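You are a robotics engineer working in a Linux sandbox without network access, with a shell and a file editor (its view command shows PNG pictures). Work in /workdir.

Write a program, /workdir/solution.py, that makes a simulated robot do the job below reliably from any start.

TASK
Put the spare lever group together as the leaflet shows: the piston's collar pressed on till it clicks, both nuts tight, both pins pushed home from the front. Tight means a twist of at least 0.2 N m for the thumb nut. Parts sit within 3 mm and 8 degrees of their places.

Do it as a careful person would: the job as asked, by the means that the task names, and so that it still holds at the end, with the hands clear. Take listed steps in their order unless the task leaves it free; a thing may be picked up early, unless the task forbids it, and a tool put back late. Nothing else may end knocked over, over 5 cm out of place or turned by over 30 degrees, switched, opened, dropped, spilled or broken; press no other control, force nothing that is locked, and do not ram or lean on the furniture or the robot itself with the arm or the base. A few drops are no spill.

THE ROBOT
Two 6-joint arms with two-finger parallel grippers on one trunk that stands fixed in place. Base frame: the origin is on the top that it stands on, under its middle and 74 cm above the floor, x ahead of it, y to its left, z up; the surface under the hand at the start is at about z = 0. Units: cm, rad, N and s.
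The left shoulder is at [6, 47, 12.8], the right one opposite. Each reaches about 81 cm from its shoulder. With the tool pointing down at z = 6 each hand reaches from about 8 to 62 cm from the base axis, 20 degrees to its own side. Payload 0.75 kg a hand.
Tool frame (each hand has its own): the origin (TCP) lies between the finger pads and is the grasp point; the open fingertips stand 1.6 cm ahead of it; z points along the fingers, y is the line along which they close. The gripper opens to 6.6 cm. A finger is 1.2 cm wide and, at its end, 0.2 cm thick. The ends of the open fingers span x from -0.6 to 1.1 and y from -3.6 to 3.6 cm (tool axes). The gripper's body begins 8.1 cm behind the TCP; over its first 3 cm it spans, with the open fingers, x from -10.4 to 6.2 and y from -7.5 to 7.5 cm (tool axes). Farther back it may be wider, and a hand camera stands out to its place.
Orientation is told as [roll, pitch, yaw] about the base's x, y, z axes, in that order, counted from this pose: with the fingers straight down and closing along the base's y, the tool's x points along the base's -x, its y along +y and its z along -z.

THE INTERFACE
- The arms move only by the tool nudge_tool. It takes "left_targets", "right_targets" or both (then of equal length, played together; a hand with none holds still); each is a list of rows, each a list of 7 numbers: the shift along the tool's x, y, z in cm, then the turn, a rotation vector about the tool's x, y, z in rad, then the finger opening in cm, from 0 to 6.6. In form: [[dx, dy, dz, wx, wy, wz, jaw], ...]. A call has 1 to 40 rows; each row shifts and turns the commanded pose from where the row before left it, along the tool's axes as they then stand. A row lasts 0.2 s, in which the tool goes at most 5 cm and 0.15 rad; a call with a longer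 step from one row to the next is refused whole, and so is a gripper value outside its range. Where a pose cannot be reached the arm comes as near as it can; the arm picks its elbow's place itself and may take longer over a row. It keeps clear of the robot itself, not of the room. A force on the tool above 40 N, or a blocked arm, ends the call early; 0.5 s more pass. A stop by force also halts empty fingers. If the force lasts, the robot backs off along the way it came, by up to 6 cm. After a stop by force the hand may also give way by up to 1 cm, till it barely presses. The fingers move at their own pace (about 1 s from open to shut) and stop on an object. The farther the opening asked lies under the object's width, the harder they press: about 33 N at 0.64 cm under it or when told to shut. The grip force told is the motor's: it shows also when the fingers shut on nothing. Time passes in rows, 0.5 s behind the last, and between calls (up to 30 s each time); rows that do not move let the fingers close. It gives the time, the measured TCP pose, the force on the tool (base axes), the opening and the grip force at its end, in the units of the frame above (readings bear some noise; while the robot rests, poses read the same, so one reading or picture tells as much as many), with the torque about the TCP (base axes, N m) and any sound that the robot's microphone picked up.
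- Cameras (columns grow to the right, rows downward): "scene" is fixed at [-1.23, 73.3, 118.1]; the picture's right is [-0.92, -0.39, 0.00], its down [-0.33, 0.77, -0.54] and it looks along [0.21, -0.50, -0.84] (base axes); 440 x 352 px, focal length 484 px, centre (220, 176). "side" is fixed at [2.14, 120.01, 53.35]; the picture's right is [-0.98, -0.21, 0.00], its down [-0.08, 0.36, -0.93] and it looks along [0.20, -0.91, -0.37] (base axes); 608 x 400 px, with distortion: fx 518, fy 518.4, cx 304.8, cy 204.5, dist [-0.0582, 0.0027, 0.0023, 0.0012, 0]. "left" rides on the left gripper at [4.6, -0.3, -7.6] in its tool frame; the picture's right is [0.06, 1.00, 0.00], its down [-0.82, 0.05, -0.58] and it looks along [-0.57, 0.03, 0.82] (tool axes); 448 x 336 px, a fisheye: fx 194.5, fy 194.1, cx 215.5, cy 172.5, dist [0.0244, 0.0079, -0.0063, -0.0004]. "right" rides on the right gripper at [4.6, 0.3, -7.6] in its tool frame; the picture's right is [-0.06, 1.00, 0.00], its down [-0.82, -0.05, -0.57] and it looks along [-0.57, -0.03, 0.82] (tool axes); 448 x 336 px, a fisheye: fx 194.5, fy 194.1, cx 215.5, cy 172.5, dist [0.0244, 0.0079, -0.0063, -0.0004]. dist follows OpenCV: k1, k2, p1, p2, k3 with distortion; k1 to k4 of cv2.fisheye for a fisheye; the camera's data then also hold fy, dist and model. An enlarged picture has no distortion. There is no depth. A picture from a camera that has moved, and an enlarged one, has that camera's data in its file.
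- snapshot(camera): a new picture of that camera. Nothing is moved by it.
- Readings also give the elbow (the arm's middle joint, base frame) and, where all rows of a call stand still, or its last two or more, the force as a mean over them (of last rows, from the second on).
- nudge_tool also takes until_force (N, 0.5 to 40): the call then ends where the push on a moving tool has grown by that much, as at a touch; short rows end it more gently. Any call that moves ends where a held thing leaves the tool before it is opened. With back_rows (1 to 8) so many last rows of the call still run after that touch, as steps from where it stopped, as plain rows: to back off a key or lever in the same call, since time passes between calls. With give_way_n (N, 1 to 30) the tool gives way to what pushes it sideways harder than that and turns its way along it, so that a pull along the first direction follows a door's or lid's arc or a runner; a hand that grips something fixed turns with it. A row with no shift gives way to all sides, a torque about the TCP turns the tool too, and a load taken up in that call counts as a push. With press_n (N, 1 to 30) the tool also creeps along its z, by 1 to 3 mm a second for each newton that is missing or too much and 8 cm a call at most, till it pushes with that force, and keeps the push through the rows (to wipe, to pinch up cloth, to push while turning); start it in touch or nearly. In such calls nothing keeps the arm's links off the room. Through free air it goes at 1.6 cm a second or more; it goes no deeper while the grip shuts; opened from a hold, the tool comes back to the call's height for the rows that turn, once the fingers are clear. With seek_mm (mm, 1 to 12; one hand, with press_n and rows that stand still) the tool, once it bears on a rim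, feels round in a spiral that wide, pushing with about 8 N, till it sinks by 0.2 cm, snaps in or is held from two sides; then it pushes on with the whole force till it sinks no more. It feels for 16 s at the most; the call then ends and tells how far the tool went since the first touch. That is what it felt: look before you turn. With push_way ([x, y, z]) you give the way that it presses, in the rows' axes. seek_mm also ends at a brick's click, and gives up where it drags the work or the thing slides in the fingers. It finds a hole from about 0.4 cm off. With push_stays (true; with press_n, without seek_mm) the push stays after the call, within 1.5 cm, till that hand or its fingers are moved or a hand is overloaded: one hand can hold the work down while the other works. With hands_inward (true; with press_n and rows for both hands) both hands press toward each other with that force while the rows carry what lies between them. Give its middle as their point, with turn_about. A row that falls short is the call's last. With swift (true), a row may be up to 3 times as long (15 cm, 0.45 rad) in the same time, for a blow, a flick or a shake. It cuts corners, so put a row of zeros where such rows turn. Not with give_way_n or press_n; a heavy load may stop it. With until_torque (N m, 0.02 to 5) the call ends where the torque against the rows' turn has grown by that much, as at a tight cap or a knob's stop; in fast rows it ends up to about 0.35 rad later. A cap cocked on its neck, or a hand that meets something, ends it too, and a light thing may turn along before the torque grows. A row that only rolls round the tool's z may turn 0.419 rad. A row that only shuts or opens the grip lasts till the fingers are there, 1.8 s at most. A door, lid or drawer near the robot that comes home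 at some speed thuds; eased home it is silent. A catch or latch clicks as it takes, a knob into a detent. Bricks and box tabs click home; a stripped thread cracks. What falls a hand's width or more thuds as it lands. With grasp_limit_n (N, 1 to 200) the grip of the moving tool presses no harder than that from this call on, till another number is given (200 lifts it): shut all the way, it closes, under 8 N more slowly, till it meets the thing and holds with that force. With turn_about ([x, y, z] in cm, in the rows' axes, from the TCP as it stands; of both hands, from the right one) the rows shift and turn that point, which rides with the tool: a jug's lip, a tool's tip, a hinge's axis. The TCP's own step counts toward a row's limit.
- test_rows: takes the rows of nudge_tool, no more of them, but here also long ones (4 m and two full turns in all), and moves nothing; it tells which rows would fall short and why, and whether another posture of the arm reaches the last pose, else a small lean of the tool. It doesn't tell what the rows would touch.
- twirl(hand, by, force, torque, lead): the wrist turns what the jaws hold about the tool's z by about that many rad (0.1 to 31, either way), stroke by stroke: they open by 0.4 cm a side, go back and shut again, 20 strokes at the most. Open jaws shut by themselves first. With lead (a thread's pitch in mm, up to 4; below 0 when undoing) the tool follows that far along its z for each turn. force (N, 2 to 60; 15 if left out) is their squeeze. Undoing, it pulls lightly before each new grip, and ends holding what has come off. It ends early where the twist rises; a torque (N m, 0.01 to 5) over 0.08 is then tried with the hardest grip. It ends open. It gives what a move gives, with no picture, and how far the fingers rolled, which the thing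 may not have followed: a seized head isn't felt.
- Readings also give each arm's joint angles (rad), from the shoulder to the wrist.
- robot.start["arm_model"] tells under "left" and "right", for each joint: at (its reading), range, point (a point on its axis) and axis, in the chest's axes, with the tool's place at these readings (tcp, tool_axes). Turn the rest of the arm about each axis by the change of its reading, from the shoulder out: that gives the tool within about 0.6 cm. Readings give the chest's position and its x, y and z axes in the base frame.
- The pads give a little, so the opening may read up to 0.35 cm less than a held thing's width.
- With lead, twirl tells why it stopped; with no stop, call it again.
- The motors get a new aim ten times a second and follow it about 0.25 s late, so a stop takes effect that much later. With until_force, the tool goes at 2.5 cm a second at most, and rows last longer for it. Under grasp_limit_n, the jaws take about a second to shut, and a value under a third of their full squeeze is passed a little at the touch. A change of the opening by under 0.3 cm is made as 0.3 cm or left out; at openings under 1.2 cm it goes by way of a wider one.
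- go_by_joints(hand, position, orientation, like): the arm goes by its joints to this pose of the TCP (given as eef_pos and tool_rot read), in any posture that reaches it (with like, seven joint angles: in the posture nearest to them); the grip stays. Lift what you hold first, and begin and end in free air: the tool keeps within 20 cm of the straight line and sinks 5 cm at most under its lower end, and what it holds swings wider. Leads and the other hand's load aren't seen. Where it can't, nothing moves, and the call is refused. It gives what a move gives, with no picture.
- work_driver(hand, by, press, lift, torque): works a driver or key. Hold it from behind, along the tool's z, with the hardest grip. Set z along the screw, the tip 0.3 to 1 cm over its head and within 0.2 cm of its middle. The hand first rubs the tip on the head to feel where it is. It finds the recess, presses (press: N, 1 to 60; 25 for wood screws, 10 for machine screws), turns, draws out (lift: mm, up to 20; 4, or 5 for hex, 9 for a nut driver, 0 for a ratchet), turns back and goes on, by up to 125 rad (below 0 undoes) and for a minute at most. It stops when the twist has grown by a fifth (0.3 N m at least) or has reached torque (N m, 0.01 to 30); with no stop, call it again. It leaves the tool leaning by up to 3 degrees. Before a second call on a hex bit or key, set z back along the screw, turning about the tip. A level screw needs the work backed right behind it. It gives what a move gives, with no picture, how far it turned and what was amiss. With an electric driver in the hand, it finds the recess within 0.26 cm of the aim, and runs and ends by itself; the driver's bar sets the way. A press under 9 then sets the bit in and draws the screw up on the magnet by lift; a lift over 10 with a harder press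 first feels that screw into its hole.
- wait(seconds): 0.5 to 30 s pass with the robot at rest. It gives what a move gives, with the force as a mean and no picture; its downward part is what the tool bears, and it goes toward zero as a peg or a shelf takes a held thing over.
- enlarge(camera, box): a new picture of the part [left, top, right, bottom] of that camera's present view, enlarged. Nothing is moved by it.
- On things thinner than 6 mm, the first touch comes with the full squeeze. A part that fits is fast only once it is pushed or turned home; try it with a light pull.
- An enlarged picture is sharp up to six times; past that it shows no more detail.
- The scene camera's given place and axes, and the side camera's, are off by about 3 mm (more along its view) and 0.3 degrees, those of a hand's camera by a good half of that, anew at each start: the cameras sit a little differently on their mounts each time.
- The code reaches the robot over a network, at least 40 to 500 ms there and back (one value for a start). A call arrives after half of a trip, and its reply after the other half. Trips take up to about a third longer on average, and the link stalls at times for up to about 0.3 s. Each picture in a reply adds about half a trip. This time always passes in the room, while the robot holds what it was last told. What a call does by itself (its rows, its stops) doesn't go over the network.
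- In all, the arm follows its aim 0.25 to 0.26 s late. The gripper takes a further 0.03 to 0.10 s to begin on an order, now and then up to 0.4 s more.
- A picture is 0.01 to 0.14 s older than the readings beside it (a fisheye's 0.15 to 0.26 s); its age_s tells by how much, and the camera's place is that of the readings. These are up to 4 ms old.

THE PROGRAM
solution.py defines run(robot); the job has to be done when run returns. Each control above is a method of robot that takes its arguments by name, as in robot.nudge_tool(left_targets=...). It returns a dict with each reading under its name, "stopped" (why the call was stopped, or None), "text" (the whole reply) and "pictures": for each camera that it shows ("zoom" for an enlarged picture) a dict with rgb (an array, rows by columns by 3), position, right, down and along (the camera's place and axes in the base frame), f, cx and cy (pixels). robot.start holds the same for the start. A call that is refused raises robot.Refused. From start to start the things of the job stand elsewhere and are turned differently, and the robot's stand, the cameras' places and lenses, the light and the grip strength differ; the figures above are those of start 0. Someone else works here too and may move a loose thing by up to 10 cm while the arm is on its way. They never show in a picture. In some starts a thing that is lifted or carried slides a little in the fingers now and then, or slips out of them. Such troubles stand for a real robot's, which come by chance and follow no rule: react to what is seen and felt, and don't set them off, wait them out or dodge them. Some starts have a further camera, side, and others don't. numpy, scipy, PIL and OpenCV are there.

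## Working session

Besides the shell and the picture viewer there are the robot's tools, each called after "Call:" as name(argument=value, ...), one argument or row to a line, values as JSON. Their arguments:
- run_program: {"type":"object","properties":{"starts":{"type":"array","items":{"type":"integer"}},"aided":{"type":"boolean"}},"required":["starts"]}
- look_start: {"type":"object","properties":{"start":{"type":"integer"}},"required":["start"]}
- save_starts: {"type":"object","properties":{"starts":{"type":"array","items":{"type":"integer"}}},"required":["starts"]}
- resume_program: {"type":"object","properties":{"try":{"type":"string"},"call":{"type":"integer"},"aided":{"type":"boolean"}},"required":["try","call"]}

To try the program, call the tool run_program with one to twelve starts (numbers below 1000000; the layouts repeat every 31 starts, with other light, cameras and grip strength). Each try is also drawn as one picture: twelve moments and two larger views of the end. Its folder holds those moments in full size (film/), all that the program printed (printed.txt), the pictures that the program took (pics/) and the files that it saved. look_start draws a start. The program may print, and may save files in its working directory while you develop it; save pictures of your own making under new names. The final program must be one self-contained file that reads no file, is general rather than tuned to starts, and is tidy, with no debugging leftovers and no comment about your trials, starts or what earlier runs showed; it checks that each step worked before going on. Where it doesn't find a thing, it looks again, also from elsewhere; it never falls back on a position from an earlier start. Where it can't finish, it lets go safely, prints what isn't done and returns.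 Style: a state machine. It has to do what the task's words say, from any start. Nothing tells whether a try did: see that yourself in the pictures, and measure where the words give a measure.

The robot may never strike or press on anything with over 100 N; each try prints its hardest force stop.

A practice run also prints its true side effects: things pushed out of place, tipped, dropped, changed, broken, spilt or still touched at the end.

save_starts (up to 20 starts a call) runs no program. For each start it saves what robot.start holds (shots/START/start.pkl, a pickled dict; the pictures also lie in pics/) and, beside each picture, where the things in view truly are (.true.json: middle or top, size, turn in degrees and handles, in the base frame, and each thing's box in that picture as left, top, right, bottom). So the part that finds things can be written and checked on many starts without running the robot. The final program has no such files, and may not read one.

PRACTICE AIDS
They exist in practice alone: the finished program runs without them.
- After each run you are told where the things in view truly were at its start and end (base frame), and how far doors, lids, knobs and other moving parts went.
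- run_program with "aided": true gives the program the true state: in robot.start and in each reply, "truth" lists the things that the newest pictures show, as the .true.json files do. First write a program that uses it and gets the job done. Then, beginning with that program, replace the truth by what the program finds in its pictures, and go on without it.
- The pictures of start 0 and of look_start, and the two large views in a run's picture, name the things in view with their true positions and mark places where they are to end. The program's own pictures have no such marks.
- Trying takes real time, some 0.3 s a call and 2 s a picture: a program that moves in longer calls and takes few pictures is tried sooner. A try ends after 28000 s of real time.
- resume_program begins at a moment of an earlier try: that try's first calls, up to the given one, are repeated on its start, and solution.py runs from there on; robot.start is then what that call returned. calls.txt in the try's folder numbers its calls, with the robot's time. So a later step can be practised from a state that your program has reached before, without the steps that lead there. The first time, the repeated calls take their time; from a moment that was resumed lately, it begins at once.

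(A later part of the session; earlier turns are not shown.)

```bash
cd /workdir; ls; wc -l src/*.py dev/*.py; cat src/a_geom.py src/b_shapes.py
```

```text
dev
pics
runs
shots
solution.py
src
start0
   108 src/a_geom.py
   153 src/b_shapes.py
   207 src/c_parts.py
   200 src/d_vision.py
   118 src/e_belief.py
   184 src/f_arms.py
   193 src/g_plan.py
   101 src/h_moves.py
   159 src/h_views.py
   203 src/i_cell.py
   143 src/i_find.py
   198 src/j_hands.py
   222 src/k_fit.py
   176 src/l_job.py
    26 dev/ba0.py
    47 dev/base0.py
    11 dev/build.py
    14 dev/c1.py
    17 dev/c2.py
    16 dev/c3.py
    26 dev/c4.py
    51 dev/c5.py
    50 dev/e2.py
    53 dev/e3.py
    27 dev/e4.py
    16 dev/e5.py
    23 dev/em1.py
    26 dev/em2.py
    55 dev/expl.py
    16 dev/f1.py
    16 dev/fr1.py
    15 dev/fr2.py
    11 dev/fr3.py
    25 dev/g1.py
     9 dev/gridview.py
   148 dev/harness.py
    40 dev/kin0.py
    24 dev/lay.py
    64 dev/models_p.py
    14 dev/mont.py
    14 dev/n1.py
    10 dev/off.py
    10 dev/s1.py
    17 dev/s2.py
    24 dev/s3.py
    26 dev/s4.py
     7 dev/s5.py
    13 dev/s6.py
     9 dev/s7.py
    59 dev/tools.py
     8 dev/tr.py
    50 dev/x1.py
    28 dev/x2.py
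    20 dev/x3.py
    18 dev/x4.py
    17 dev/x5.py
    22 dev/x6.py
  3557 total
import itertools
import math

import cv2
import numpy as np
from scipy import ndimage
from scipy.spatial import ConvexHull
from scipy.spatial.transform import Rotation

# ---------------------------------------------------------------- geometry (cm, rad)

EYE = np.eye(3)
UP = np.array([0.0, 0.0, 1.0])
DOWNWARD = np.diag([-1.0, 1.0, -1.0])
CUBE = np.array(list(itertools.product((-1.0, 1.0), repeat=3)))


def rot(v):
    return cv2.Rodrigues(np.asarray(v, float).reshape(3, 1))[0]


def rotvec(R):
    return Rotation.from_matrix(R).as_rotvec()


def rot_x(a):
    c, s = math.cos(a), math.sin(a)
    return np.array([[1.0, 0, 0], [0, c, -s], [0, s, c]])


def rot_y(a):
    c, s = math.cos(a), math.sin(a)
    return np.array([[c, 0, s], [0, 1.0, 0], [-s, 0, c]])


def rot_z(a):
    c, s = math.cos(a), math.sin(a)
    return np.array([[c, -s, 0], [s, c, 0], [0, 0, 1.0]])


def frame(R=EYE, p=(0, 0, 0)):
    M = np.eye(4)
    M[:3, :3] = R
    M[:3, 3] = p
    return M


def shift(x=0.0, y=0.0, z=0.0):
    return frame(EYE, (x, y, z))


def flat(x, y, z=0.0, yaw=0.0):
    return frame(rot_z(yaw), (x, y, z))


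def inv(M):
    return frame(M[:3, :3].T, -M[:3, :3].T @ M[:3, 3])


def carry(M, points):
    return np.asarray(points, float) @ M[:3, :3].T + M[:3, 3]


def yaw_of(M):
    return math.atan2(M[1, 0] - M[0, 1], M[0, 0] + M[1, 1])


def tilt_of(M):
    return math.acos(min(1.0, max(-1.0, M[2, 2])))


def wrap(a, period=2 * math.pi):
    return (a + period / 2) % period - period / 2


def norm(v):
    return float(np.linalg.norm(v))


def unit(v):
    v = np.asarray(v, float)
    return v / np.maximum(np.linalg.norm(v, axis=-1, keepdims=True), 1e-12)


def skew(v):
    return np.array([[0, -v[2], v[1]], [v[2], 0, -v[0]], [-v[1], v[0], 0.0]])


def nudged(M, step):
    """The pose M shifted by step[:3] and turned by step[3:] about its origin, in its parent's axes."""
    return frame(rot(step[3:]) @ M[:3, :3], M[:3, 3] + step[:3])


def gap(M, goal):
    """The step for which nudged(M, step) is the goal."""
    return np.r_[goal[:3, 3] - M[:3, 3], rotvec(goal[:3, :3] @ M[:3, :3].T)]


def blend(A, B, t):
    return nudged(A, gap(A, B) * t)


def turn_onto(a, b):
    """The least rotation that takes the direction a to the direction b."""
    axis = np.cross(a, b)
    return rot(unit(axis) * math.atan2(norm(axis), float(np.dot(a, b))))


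# ---------------------------------------------------------------- shapes: their edges, and what they hide

class Lathe:
    """A surface of revolution about the z axis of `at`, from a profile of (radius, z) points.

    `mute` lists the profile points whose circles are not drawn; `walls` lists the
    profile segments that show an outline (all, if left out).
    """

    def __init__(self, profile, at=np.eye(4), mute=(), walls=None, tag=""):
        self.profile, self.at, self.tag = np.array(profile, float), at, tag
        self.back, self.mute = np.linalg.inv(at), mute
        self.walls = range(len(profile) - 1) if walls is None else walls

    def edges(self, eye, step):
        points, tangents = [], []
        for i, (r, z) in enumerate(self.profile):
            if r > 0 and i not in self.mute:
                a = np.linspace(0, 2 * math.pi, max(12, int(2 * math.pi * r / step)), endpoint=False)
                points.append(np.c_[r * np.cos(a), r * np.sin(a), np.full(len(a), z)])
                tangents.append(np.c_[-np.sin(a), np.cos(a), 0 * a])
        e = carry(self.back, eye)
        for i in self.walls:
            (r0, z0), (r1, z1) = self.profile[i], self.profile[i + 1]
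            if abs(z1 - z0) < 0.25:
                continue
            c = (r0 + (r1 - r0) / (z1 - z0) * (e[2] - z0)) / max(math.hypot(e[0], e[1]), 1e-6)
            if abs(c) < 1:
                for a in math.atan2(e[1], e[0]) + np.array([1, -1]) * math.acos(c):
                    p, d = line_samples((r0 * math.cos(a), r0 * math.sin(a), z0),
                                        (r1 * math.cos(a), r1 * math.sin(a), z1), step)
                    points.append(p)
                    tangents.append(d)
        if not points:
            return np.zeros((0, 3)), np.zeros((0, 3))
        return carry(self.at, np.vstack(points)), np.vstack(tangents) @ self.at[:3, :3].T

    def hides(self, eye, points, last):
        e = carry(self.back, eye)
        d = carry(self.back, points) - e
        dd, ed, ee = d[:, 0] ** 2 + d[:, 1] ** 2, d[:, :2] @ e[:2], e[:2] @ e[:2]
        hidden = np.zeros(len(d), bool)
        if not (ee - ed ** 2 / (dd + 1e-12) < self.profile[:, 0].max() ** 2).any():
            return hidden
        for (r0, z0), (r1, z1) in zip(self.profile, self.profile[1:]):
            if abs(z1 - z0) < 1e-6:
                t = (z0 - e[2]) / (d[:, 2] + 1e-12)
                r = np.sqrt(np.abs(ee + 2 * ed * t + dd * t * t))
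                hidden |= (t > 0) & (t < last) & (r > min(r0, r1)) & (r < max(r0, r1))
                continue
            k = (r1 - r0) / (z1 - z0)
            m, n = r0 + k * (e[2] - z0), k * d[:, 2]
            a, b, c = dd - n * n + 1e-12, ed - m * n, ee - m * m
            disc = b * b - a * c
            root = np.sqrt(np.maximum(disc, 0))
            for t in ((-b - root) / a, (-b + root) / a):
                z = e[2] + t * d[:, 2]
                hidden |= (disc > 1e-7 * np.abs(b * b)) & (t > 0) & (t < last) & (z > min(z0, z1)) & (z < max(z0, z1))
        return hidden


class Hull:
    """A convex solid, given by its corners and by the lines on it that show as edges.

    `holes` are (centre, axis, radius) of round holes that one can look into.
    """

    def __init__(self, corners, lines=(), holes=(), at=np.eye(4), tag=""):
        self.corners, self.tag = carry(at, corners), tag
        self.lines = [carry(at, line) for line in lines]
        self.holes = [(carry(at, c), at[:3, :3] @ np.array(a, float), r) for c, a, r in holes]
        self.planes = np.unique(ConvexHull(self.corners).equations.round(6), axis=0)

    def edges(self, eye, step):
        parts = [line_samples(a, b, step) for a, b in self.lines]
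        if not parts:
            return np.zeros((0, 3)), np.zeros((0, 3))
        return np.vstack([p for p, _ in parts]), np.vstack([d for _, d in parts])

    def hides(self, eye, points, last):
        d = points - eye
        height = self.planes[:, :3] @ eye + self.planes[:, 3] + 0.004
        rate = d @ self.planes[:, :3].T + 1e-12
        t = -height / rate
        enter = np.where(rate < 0, t, 0).max(1)
        leave = np.where(rate > 0, t, 9e9).min(1)
        hidden = (enter < leave) & (enter < last)
        for centre, axis, radius in self.holes:
            off = eye + d * enter[:, None] - centre
            hidden &= np.linalg.norm(off - np.outer(off @ axis, axis), axis=1) > radius
        return hidden

    def distance(self, points):
        return (points @ self.planes[:, :3].T + self.planes[:, 3]).max(1)


def line_samples(a, b, step):
    a, b = np.array(a, float), np.array(b, float)
    n = max(1, int(round(norm(b - a) / step)))
    return a + np.outer((np.arange(n) + 0.5) / n, b - a), np.tile(unit(b - a), (n, 1))


def outline(x0, x1, y0, y1, r=0.0, n=4):
    """A rectangle with corners rounded by r."""
    if r == 0:
        return [(x1, y1), (x0, y1), (x0, y0), (x1, y0)]
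    centres = outline(x0 + r, x1 - r, y0 + r, y1 - r)
    return [(x + r * math.cos(a), y + r * math.sin(a)) for i, (x, y) in enumerate(centres)
            for a in np.linspace(i, i + 1, n + 1) * math.pi / 2]


def loop(corners):
    return list(zip(corners, corners[1:] + corners[:1]))


def prism(shape, z0, z1, at=np.eye(4), holes=(), top=None, draw="bts", tag=""):
    """A solid between `shape` at z0 and `top` at z1; `draw` picks its bottom, top and side edges."""
    low = [(x, y, z0) for x, y in shape]
    high = [(x, y, z1) for x, y in (top or shape)]
    lines = (loop(low) if "b" in draw else []) + (loop(high) if "t" in draw else [])
    if "s" in draw and len(shape) == 4:
        lines += list(zip(low, high))
    return Hull(low + high, lines, holes, at, tag)


def box(x0, x1, y0, y1, z0, z1, **more):
    return prism(outline(x0, x1, y0, y1), z0, z1, **more)


def bore(radius, chamfer, z0, z1, at=np.eye(4), tag=""):
    """The wall of a through hole with a chamfer at each end."""
    return Lathe([(radius + chamfer, z0), (radius, z0 + chamfer), (radius, z1 - chamfer), (radius + chamfer, z1)],
                 at, walls=(), tag=tag)


def visible_edges(body, eye, step, blockers=()):
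    """Points and tangents on the edges of a body (a list of shapes) that an eye sees, and the shape of each.

    `blockers` are (pose, body) of other things, in this body's frame.
    """
    parts = [shape.edges(eye, step) for shape in body]
    points, tangents = np.vstack([p for p, _ in parts]), np.vstack([d for _, d in parts])
    owner = np.concatenate([np.full(len(p), i) for i, (p, _) in enumerate(parts)])
    for pose, shapes, play in [(np.eye(4), body, 0.04)] + [(*blocker, 0.3) for blocker in blockers]:
        back = inv(pose)
        for shape in shapes:
            if len(points):
                last = 1 - play / np.linalg.norm(points - eye, axis=1)
                keep = ~shape.hides(carry(back, eye), carry(back, points), last)
                points, tangents, owner = points[keep], tangents[keep], owner[keep]
    return points, tangents, owner
```

```bash
cd /workdir; cat src/c_parts.py src/d_vision.py
```

```text
# ---------------------------------------------------------------- solids, for keeping clear

def block(x0, x1, y0, y1, z0, z1, corner=0.0, hole=0.0, at=np.eye(4)):
    """A solid: its pose, and its half sizes, corner radius and the radius of a hole along its z."""
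    middle = shift((x0 + x1) / 2, (y0 + y1) / 2, (z0 + z1) / 2)
    return at @ middle, np.array([(x1 - x0) / 2, (y1 - y0) / 2, (z1 - z0) / 2, corner, hole])


def column(r, z0, z1, hole=0.0, at=np.eye(4)):
    return block(-r, r, -r, r, z0, z1, r, hole, at)


def posed(pose, solids):
    return [(pose @ at, size) for at, size in solids]


def skin(corners, spacing):
    """Points on the sides of a solid given by two matching loops of corners, and on its ends."""
    low, high = (np.array(c, float) for c in corners)
    levels = np.linspace(0, 1, int(math.ceil(np.linalg.norm(high - low, axis=1).max() / spacing)) + 1)
    points = []
    for t in levels:
        ring = low + (high - low) * t
        for a, b in zip(ring, np.roll(ring, -1, 0)):
            points.append(np.linspace(a, b, int(math.ceil(norm(b - a) / spacing + 1e-6)), endpoint=False))
    for ring in (low, high):
        n = int(math.ceil(max(norm(ring[1] - ring[0]), norm(ring[2] - ring[1])) / spacing)) + 1
        points += [np.linspace(a, b, n)[1:-1] for a, b in
                   zip(np.linspace(ring[0], ring[1], n)[1:-1], np.linspace(ring[3], ring[2], n)[1:-1])]
    return np.vstack(points)


def solid_skin(solid, spacing):
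    at, (x, y, z, corner, hole) = solid
    points = skin([[(a, b, h) for a, b in outline(-x, x, -y, y)] for h in (-z, z)], spacing)
    core = np.clip(points[:, :2], [corner - x, corner - y], [x - corner, y - corner])
    off = points[:, :2] - core
    points[:, :2] = core + off * np.minimum(1, corner / (np.linalg.norm(off, axis=1, keepdims=True) + 1e-9))
    return carry(at, points[np.hypot(points[:, 0], points[:, 1]) >= hole])


class Room:
    """Solids, the table and other clutter, with the distance from points to the nearest of them."""

    def __init__(self, solids, clutter=None, table=True):
        self.back = np.array([inv(at)[:3] for at, _ in solids]).reshape(-1, 3, 4)
        self.size = np.array([size for _, size in solids]).reshape(-1, 5)
        self.clutter, self.table = clutter, table

    def distance(self, points, within=6.0):
        nearest = np.minimum(points[:, 2], within) if self.table else np.full(len(points), within)
        if self.clutter:
            nearest = np.minimum(nearest, self.clutter.distance(points))
        middle = (points.min(0) + points.max(0)) / 2
        span = norm(points.max(0) - middle) + within
        near = np.linalg.norm(np.maximum(np.abs(self.back @ np.r_[middle, 1]) - self.size[:, :3], 0), axis=1) < span
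        if near.any():
            local = np.abs(self.back[near, :, :3] @ points.T + self.back[near, :, 3:])
            x, y, z, corner, hole = self.size[near].T[:, :, None]
            across = outside(local[:, 0] - x + corner, local[:, 1] - y + corner) - corner
            across = np.where(hole > 0, np.maximum(across, hole - np.hypot(local[:, 0], local[:, 1])), across)
            nearest = np.minimum(nearest, outside(across, local[:, 2] - z).min(0))
        return nearest


def outside(a, b):
    """The signed distance to the quadrant in which a and b are both below zero."""
    return np.hypot(np.maximum(a, 0), np.maximum(b, 0)) + np.minimum(np.maximum(a, b), 0)


# ---------------------------------------------------------------- the parts, each in its own frame

class Kind:
    """A kind of part: the shapes that show, the solids to keep clear of, and its symmetry about z (0: round)."""

    def __init__(self, name, body, solids, symmetry):
        self.name, self.body, self.solids, self.symmetry = name, body, solids, symmetry
        self.points = np.vstack([solid_skin(s, 0.9) for s in solids])
        self.low, self.high = self.points.min(0), self.points.max(0)
        self.middle = (self.low + self.high) / 2
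        self.radius = float(np.linalg.norm(self.points - self.middle, axis=1).max())


ALONG_X, ALONG_Y = frame(rot_y(math.pi / 2)), frame(rot_x(-math.pi / 2))
FRONT = np.array([0.0, -1.0, 0.0])  # the side of the head's label, and of the pins' heads on the board
POST_X, STUD_Y, STUD_TOP, PIVOT_Z, ROD_TOP, LINER_TOP = -4.8, 4.6, 11.52, 14.8, 15.8, 9.6


def tongue(x, hole_z):
    """The flat end with a cross hole that the post and the piston rod have."""
    flats = outline(x - 0.68, x + 0.68, -0.4, 0.4)
    return [prism(flats, hole_z - 0.8, hole_z + 0.68, holes=[((x, 0, hole_z), (0, 1, 0), 0.435)], tag="tongue"),
            prism(flats, hole_z + 0.68, hole_z + 1, top=outline(x - 0.5, x + 0.5, -0.22, 0.22), draw="ts", tag="tongue"),
            bore(0.343, 0.08, -0.4, 0.4, shift(x, 0, hole_z) @ ALONG_Y, tag="tongue")]


def ring(inner, outer, c, squash=0.0):
    """A ring with chamfers, squashed along its y by a share of its width."""
    return [Lathe([(inner, c), (inner, 0.8 - c), (inner + c, 0.8), (outer - c, 0.8), (outer, 0.8 - c), (outer, c),
                   (outer - c, 0), (inner + c, 0), (inner, c)], np.diag([1, 1 - squash, 1, 1]),
                  walls=(4,), mute=(6, 7, 8))]


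def seal_body(width=4.8):
    return ring(1.45, 2.4, 0.08, max(0.0, 1 - (width + 0.05) / 4.8))


def cheek(y0, y1):
    pivots = (0.0, POST_X)
    return [prism(outline(-6.0, 2.6, -0.8, 0.8, 0.27, 2), y0, y1, ALONG_Y,
                  holes=[((x, 0, 0), (0, 0, 1), 0.435) for x in pivots]),
            *(bore(0.344, 0.08, y0, y1, shift(x) @ ALONG_Y) for x in pivots)]


HEAD = Kind(
    "group head",
    [box(-6.56, 14.58, -5.35, 5.35, 0, 1.2),
     box(4.8, 10.86, -4.31, -2.9, 1.1, 1.22, draw="t", tag="label"),
     Lathe([(3.9, 1.2), (3.9, 2.24), (3.4, 2.74), (3.4, 8.12)], mute=(0, 2, 3), walls=()),
     prism(outline(-3.5, 3.5, -5.8, 5.8, 1.58), 8.12, 9.12, holes=[((0, 0, 0), (0, 0, 1), 2.865)]),
     Lathe([(2.855, 9.12), (2.745, 9.01), (2.745, 3.0)], mute=(2,), walls=()),
     *(Lathe([(0.38, 9.12), (0.38, STUD_TOP - 0.08), (0.3, STUD_TOP), (0, STUD_TOP)], shift(0, y))
       for y in (STUD_Y, -STUD_Y)),
     Lathe([(0.795, 1.2), (0.795, 14.0), (0, 14.0)], shift(POST_X), mute=(0,)),
     *tongue(POST_X, PIVOT_Z),
     box(11.55, 13.51, -1.27, 1.27, 1.2, 13.58)],
    [block(-6.56, 14.58, -5.35, 5.35, 0, 1.2), column(3.9, 1.2, 8.12, 2.745),
     block(-3.5, 3.5, -5.8, 5.8, 8.12, 9.12, 1.58, 2.745),
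     column(0.38, 9.12, STUD_TOP, at=shift(0, STUD_Y)), column(0.38, 9.12, STUD_TOP, at=shift(0, -STUD_Y)),
     column(0.8, 1.2, 14.0, at=shift(POST_X)), block(POST_X - 0.68, POST_X + 0.68, -0.4, 0.4, 14.0, ROD_TOP),
     block(11.55, 13.51, -1.27, 1.27, 1.2, 13.58)], 1)
BOARD_BLOCKS = [(-11.5, 11.5, -13, 13, 0, 0.8), (1, 10, 0, 2.03, 0.8, 4.82), (-9.52, -2.56, 7.34, 10.71, 0.8, 3.03),
                (6, 8.48, 7.34, 10.71, 0.8, 2.75), (-10, -3.05, -0.37, 0.37, 0.8, 1.8), (-10, -3.05, -5.37, -4.63, 0.8, 1.8)]
BOARD = Kind("parts board", [box(*b) for b in BOARD_BLOCKS], [block(*b) for b in BOARD_BLOCKS], 1)
LINER = Kind(
    "liner",
    [Lathe([(2.42, 0), (2.42, 6.27), (2.55, 6.4), (3.0, 6.4), (3.0, 6.1), (2.715, 6.1), (2.715, 0.15), (2.565, 0),
            (2.42, 0)], walls=(3, 5), mute=(7, 8))],
    [column(2.715, 0, 6.1, 2.42), column(3.0, 6.1, 6.4, 2.42)], 0)
PISTON = Kind(
    "piston",
    [Lathe([(0, 0), (2.35, 0), (2.35, 0.78), (1.39, 0.78), (1.39, 2.98), (1.19, 3.18), (0.795, 3.18)], tag="foot"),
     Lathe([(0.795, 3.18), (0.795, 10.93), (0.725, 11.0), (0, 11.0)], mute=(0,), tag="rod"),
     *tongue(0, 11.8)],
    [column(2.35, 0, 0.8), column(1.39, 0.8, 3.2), column(0.8, 3.2, 11.0), block(-0.68, 0.68, -0.4, 0.4, 11.0, 12.8)], 2)
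SEAL = Kind("seal", seal_body(), [column(2.4, 0, 0.8, 1.45)], 0)
SPACER = Kind("spacer ring", ring(1.43, 2.3, 0.087), [column(2.3, 0, 0.8, 1.43)], 0)
COLLAR = Kind(
    "collar",
    [Lathe([(0.828, 0), (0.828, 1.6), (1.25, 1.6), (1.35, 1.5), (1.35, 0.4), (2.2, 0.4), (2.2, 0), (0.828, 0)],
           walls=(3, 5), mute=(7,))],
    [column(2.2, 0, 0.4, 0.83), column(1.35, 0.4, 1.6, 0.83)], 0)
COVER_HOLES = [(0, 0.845), (STUD_Y, 0.454), (-STUD_Y, 0.454)]
COVER = Kind(
    "cover",
    [prism(outline(-2.9, 2.9, -5.8, 5.8, 1.39), 0, 1, holes=[((0, y, 0), (0, 0, 1), r + 0.125) for y, r in COVER_HOLES]),
     *(bore(r, 0.115, 0, 1, shift(0, y)) for y, r in COVER_HOLES)],
    [block(-2.9, 2.9, -5.8, 5.8, 0, 1, 1.39, 0.845)], 2)
NUT = Kind("thumb nut", [Lathe([(0, 0), (1.28, 0), (1.28, 1.5), (1.2, 1.6), (0, 1.6)], mute=(2,))],
           [column(1.3, 0, 1.6)], 0)
LEVER = Kind(
    "lever",
    [*cheek(0.44, 0.84), *cheek(-0.84, -0.44), box(-4.08, -3.52, -0.44, 0.44, -0.8, 0.8),
     box(0.73, 2.6, -0.44, 0.44, -0.8, 0.8), Lathe([(0.48, 2.6), (0.48, 8.02)], ALONG_X),
     Lathe([(0, 8.02), (0.77, 8.02), (1.08, 9.19), (1.08, 16.02), (0.68, 16.84), (0, 16.84)], ALONG_X, mute=(2, 3))],
    [block(-6.0, 2.6, -0.84, 0.84, -0.8, 0.8), column(0.48, 2.6, 8.02, at=ALONG_X),
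     column(1.1, 8.02, 16.84, at=ALONG_X)], 1)
PIN = Kind(
    "pin",
    [Lathe([(0, -1.6), (0.61, -1.6), (0.69, -1.52), (0.69, 0), (0.3, 0)], mute=(2,), tag="head"),
     Lathe([(0.3, 0), (0.3, 2.2), (0.12, 2.5), (0, 2.5)], mute=(0, 1), tag="shaft")],
    [column(0.69, -1.6, 0), column(0.3, 0, 2.5)], 0)

# Where the board keeps its parts.
ON_BOARD = [(COVER, shift(-6.54, -2.49, 1.8)), (LEVER, shift(-5.35, 9.03, 3.9)),
            (PIN, shift(2.97, -0.05, 3.37) @ ALONG_Y), (PIN, shift(8.0, -0.05, 3.37) @ ALONG_Y)]
BOARD_TOP = 0.8


# ---------------------------------------------------------------- the hand, in the tool's frame

JAW_MAX = 6.6
PINCH = np.array([0.385, 0.0, 1.575])  # between the ends of the fingertips
FINGER_LOOPS = [[(x, y, z) for x, y in outline(*span)] for z, span in (
    (1.575, (-0.117, 0.888, -0.008, 0.15)), (-3.5, (-1.95, 1.82, 0.51, 2.62)), (-5.0, (-2.6, 2.4, 0.65, 2.8)),
    (-7.8, (-2.0, 2.0, 0.75, 2.8)))]
PALM = [block(-2.4, 2.4, -7.5, 7.5, -10.1, -7.7), block(2.4, 6.2, -1.4, 1.4, -9.8, -7.0),
        block(-11.0, -2.4, -2.3, 2.3, -14.5, -8.1), block(-3.2, 3.2, -3.5, 3.5, -22.0, -10.1)]
FINGER_SKIN = np.vstack([skin(FINGER_LOOPS[i:i + 2], spacing) for i, spacing in enumerate((0.5, 0.9, 1.2))])
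PALM_SKIN = np.vstack([solid_skin(s, 1.6) for s in PALM])


def finger_points(width):
    side = FINGER_SKIN + (0, width / 2, 0)
    return np.vstack([side, side * (1, -1, 1)])


def finger_body(width):
    """The fingers as the hand's camera sees them."""
    body = []
    for sign in (1, -1):
        tip, root = ([(x, sign * (y + width / 2), z) for x, y, z in ring] for ring in FINGER_LOOPS[:2])
        half = [np.add(a, b) / 2 for a, b in zip(tip, root)]
        body.append(Hull(tip + root, [(tip[2], tip[3]), (tip[0], half[0]), (tip[2], half[2])]))
    return body


# ---------------------------------------------------------------- pictures, and fitting shapes to their edges

class Picture:
    """A camera's picture with its lens; `pose` is the camera's place as the robot tells it."""

    BINS = 8

    def __init__(self, data):
        self.rgb = np.asarray(data["rgb"])
        self.height, self.width = self.rgb.shape[:2]
        self.f = np.array([data["f"], data.get("fy", data["f"])], float)
        self.centre = np.array([data["cx"], data["cy"]], float)
        self.lens, self.dist = data.get("model"), np.array(data.get("dist", ()), float)
        u, _, vt = np.linalg.svd(np.array([data["right"], data["down"], data["along"]], float).T)
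        self.pose = frame(u @ vt, data["position"])
        self._gradient, self._maps = None, {}

    def project(self, points):
        """Pixels (whole numbers at their middles) of points given in the camera's axes."""
        points = np.asarray(points, float)
        xy, z = points[..., :2], points[..., 2:]
        if self.lens == "fisheye":
            r = np.linalg.norm(xy, axis=-1, keepdims=True) + 1e-9
            a = np.minimum(np.arctan2(r, z), 1.6)
            xy = xy / r * a * (1 + sum(k * a ** (2 * i + 2) for i, k in enumerate(self.dist)))
        else:
            xy = xy / np.maximum(z, 0.05)
            if len(self.dist):
                k1, k2, p1, p2, k3 = self.dist
                x, y = xy[..., :1], xy[..., 1:]
                s = np.minimum(x * x + y * y, 2.0)
                xy = xy * (1 + k1 * s + k2 * s * s + k3 * s ** 3) + np.concatenate(
                    [2 * p1 * x * y + p2 * (s + 2 * x * x), p1 * (s + 2 * y * y) + 2 * p2 * x * y], -1)
        return xy * self.f + self.centre - 0.5

    def shows(self, uv, margin=3):
        inside = ((uv[..., 0] > margin) & (uv[..., 0] < self.width - 1 - margin)
                  & (uv[..., 1] > margin) & (uv[..., 1] < self.height - 1 - margin))
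        if self.lens == "fisheye":
            inside &= np.linalg.norm((uv - self.centre) / self.f, axis=-1) < 1.08
        return inside

    @property
    def gradient(self):
        """Colour gradients along the columns and rows, with the darks stretched."""
        if self._gradient is None:
            image = cv2.GaussianBlur(np.sqrt(self.rgb.astype(np.float32) + 8) * 22, (0, 0), 0.7)
            self._gradient = [cv2.Sobel(image, cv2.CV_32F, i, 1 - i, ksize=3, scale=1 / 8) for i in (1, 0)]
        return self._gradient

    def edge_maps(self, blur):
        """For each direction, how near each pixel is to an edge that runs across it, from 0 to 1."""
        if blur not in self._maps:
            gx, gy = self.gradient
            xx, yy, xy = (gx * gx).sum(2), (gy * gy).sum(2), (gx * gy).sum(2)
            angle = 0.5 * np.arctan2(2 * xy, xx - yy)
            power = np.sqrt(xx + yy)
            power = power ** 2 / (power ** 2 + 5.0 ** 2) * (power >= 0.8 * cv2.dilate(power, np.ones((3, 3))))
            disc = cv2.getStructuringElement(cv2.MORPH_ELLIPSE, (2 * int(blur) + 1,) * 2)
            maps = []
            for b in range(self.BINS):
                off = wrap(angle - b * math.pi / self.BINS, math.pi)
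                near = cv2.dilate((power * np.exp(-(off / 0.33) ** 2)).astype(np.float32), disc)
                maps.append(cv2.GaussianBlur(near, (0, 0), 0.6 * blur))
            self._maps[blur] = np.array(maps)
        return self._maps[blur]

    def edges_across(self, uv, normal, reach):
        """The strength, from 0 to 1, and the exact offset of the edges on each normal within reach."""
        offsets = np.arange(-reach - 1, reach + 2, dtype=np.float32)
        along = np.c_[-normal[:, 1], normal[:, 0]]
        spots = uv[:, None] + normal[:, None] * offsets[None, :, None]
        gx, gy = (sum(cv2.remap(g, (spots + along[:, None] * s).astype(np.float32), None, cv2.INTER_LINEAR)
                      for s in (-1.5, 0, 1.5)) / 3 for g in self.gradient)
        nx, ny = normal[:, 0, None, None], normal[:, 1, None, None]
        across = np.linalg.norm(gx * nx + gy * ny, axis=2)
        aside = np.linalg.norm(gy * nx - gx * ny, axis=2)[:, 1:-1]
        before, here, after = across[:, :-2], across[:, 1:-1], across[:, 2:]
        peak = (here > before) & (here >= after)
        fine = 0.5 * (before - after) / np.minimum(before - 2 * here + after, -1e-6)
        strength = peak * here ** 2 / (here ** 2 + 4.0 ** 2) * np.exp(-(np.arctan2(aside, here) / 0.45) ** 2)
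        strength *= (here / (here + 25.0)) ** 0.3 * 1.25
        return np.minimum(strength, 1), offsets[1:-1] + np.clip(fine, -0.5, 0.5)


class Fit:
    """A body's pose in a camera's axes, what the edges tell about it, and how well they match."""

    def __init__(self, pose, info, score, count, by_shape):
        self.pose, self.info, self.score, self.count, self.by_shape = pose, info, score, count, by_shape


def edge_samples(picture, body, pose, blockers, spacing, most=900):
    """Evenly spread points on the body's edges that the picture should show."""
    eye = inv(pose)[:3, 3]
    pixel = max(norm(pose[:3, 3]), 6.0) / picture.f[0]
    points, tangents, owner = visible_edges(body, eye, max(0.05, spacing * pixel),
                                            [(inv(pose) @ M, b) for M, b in blockers])
    uv, _, length = project_edges(picture, pose, points, tangents)
    keep = np.flatnonzero(picture.shows(uv) & (carry(pose, points)[:, 2] > 1) & (length * pixel > 0.2))
    if len(keep) > most:
        keep = keep[np.linspace(0, len(keep) - 1, most).astype(int)]
    return points[keep], tangents[keep], owner[keep]


def project_edges(picture, pose, points, tangents):
    uv = picture.project(carry(pose, points))
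    run = (picture.project(carry(pose, points + 0.01 * tangents)) - uv) / 0.01
    return uv, unit(np.c_[-run[:, 1], run[:, 0]]), np.linalg.norm(run, axis=1)


def edge_slopes(picture, pose, points, normal):
    """How far each point moves along its normal, in pixels, for a step of the pose."""
    where = carry(pose, points)
    uv = picture.project(where)
    slope = np.stack([((picture.project(where + 1e-3 * e) - uv) * normal).sum(1) / 1e-3 for e in EYE], 1)
    return np.c_[slope, np.cross(where - pose[:3, 3], slope)]


def match_edges(picture, uv, normal, sigma):
    """For each point: the offset to its edge, the weight of that, and how sure the match is."""
    strength, offset = picture.edges_across(uv, normal, int(math.ceil(3 * sigma)))
    near = strength * np.exp(-0.5 * (offset / sigma) ** 2)
    total = near.sum(1)
    return (near * offset).sum(1) / (total + 1e-9), total / (total + 0.15), near.max(1)


def refine(picture, body, pose, guess, spread, blockers=(), sigmas=(4, 2.5, 1.5, 1.0)):
    """Pull the pose onto the picture's edges; `guess` with its covariance `spread` holds what they leave open."""
    prior = np.linalg.inv(spread)
    for sigma in sigmas:
        points, tangents, owner = edge_samples(picture, body, pose, blockers, 4)
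        if len(points) < 8:
            return None
        for _ in range(4):
            uv, normal, _ = project_edges(picture, pose, points, tangents)
            offset, weight, sure = match_edges(picture, uv, normal, sigma)
            slopes = edge_slopes(picture, pose, points, normal)
            weight = weight / (1.2 ** 2 + sigma ** 2)
            info = slopes.T @ (slopes * weight[:, None])
            step = np.linalg.solve(info + prior, slopes.T @ (weight * offset) * 1.3 + prior @ gap(pose, guess))
            pose = nudged(pose, step)
            if np.abs(slopes @ step).max() < 0.1 * sigma:
                break
    by_shape = {}
    for tag in {shape.tag for shape in body}:
        mine = np.array([shape.tag == tag for shape in body])[owner]
        by_shape[tag] = (float(sure[mine].mean()) if mine.any() else 0.0, int(mine.sum()))
    return Fit(pose, info, float(sure.mean()), len(points), by_shape)


def slide(picture, body, pose, spread, blockers, tries):
    """Slide the body's outline over the picture as far as `spread` allows; gives the best places with their scores."""
    points, tangents, _ = edge_samples(picture, body, pose, blockers, 7, 260)
    if len(points) < 8:
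        return []
    uv, normal, _ = project_edges(picture, pose, points, tangents)
    moves = np.stack([edge_slopes(picture, pose, points, np.tile(e, (len(points), 1))).mean(0) for e in np.eye(2)])
    wander = moves @ spread @ moves.T + np.eye(2)
    reach = np.minimum(3 * np.sqrt(np.diag(wander)), 130)
    pitch = max(1, int(round(reach.max() / 28)))
    du, dv = (np.arange(-(r // pitch), r // pitch + 1).astype(int) * pitch for r in reach)
    maps = picture.edge_maps(max(2, pitch))
    bins = np.round(np.arctan2(normal[:, 1], normal[:, 0]) / math.pi * picture.BINS).astype(int) % picture.BINS
    u, v = np.round(uv[:, :1]).astype(int) + du, np.round(uv[:, 1:]).astype(int) + dv
    inside = ((v >= 0) & (v < picture.height))[:, :, None] & ((u >= 0) & (u < picture.width))[:, None, :]
    values = maps[bins[:, None, None], v.clip(0, picture.height - 1)[:, :, None], u.clip(0, picture.width - 1)[:, None, :]]
    offsets = np.stack(np.meshgrid(du, dv), -1)
    score = np.where(inside, values, 0.25).mean(0) - 0.004 * (offsets @ np.linalg.inv(wander) * offsets).sum(-1)
    score = score.astype(np.float32)
    peaks = np.argwhere(score >= cv2.dilate(score, np.ones((5, 5))))
    peaks = sorted(peaks, key=lambda p: -score[p[0], p[1]])[:tries]
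    gain = spread @ moves.T @ np.linalg.inv(wander)
    return [(float(score[i, j]), nudged(pose, gain @ offsets[i, j])) for i, j in peaks]


def locate(picture, body, guess, spread, blockers=(), starts=None, tries=3):
    """The best fit of a body near a guess, in the camera's axes; None if the picture does not show it."""
    if starts is None:
        starts = [guess] + [nudged(guess, sign * s) for s in unsure_steps(picture, body, guess, spread)
                            for sign in (1, -1)]
    found = sorted((c for pose in starts for c in slide(picture, body, pose, spread, blockers, 2)), key=lambda c: -c[0])
    fits = [refine(picture, body, pose, guess, spread, blockers) for _, pose in found[:tries]]
    fits = [f for f in fits if f]
    prior = np.linalg.inv(spread)
    return max(fits, key=lambda f: f.score - 0.002 * gap(f.pose, guess) @ prior @ gap(f.pose, guess), default=None)


def unsure_steps(picture, body, pose, spread):
    """Likely steps of the pose that change the outline by more than a slide."""
    points, tangents, _ = edge_samples(picture, body, pose, (), 10, 150)
    if len(points) < 8:
        return []
    slopes = [edge_slopes(picture, pose, points, np.tile(e, (len(points), 1))) for e in np.eye(2)]
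    bend = np.vstack([s - s.mean(0) for s in slopes]) / math.sqrt(len(points))
    root = np.linalg.cholesky(spread)
    _, size, ways = np.linalg.svd(bend @ root, full_matrices=False)
    return [root @ way * k for s, way in zip(size[:3], ways) for k in ((0.8, 1.7) if s > 5 else (1.2,)) if s > 2]
```

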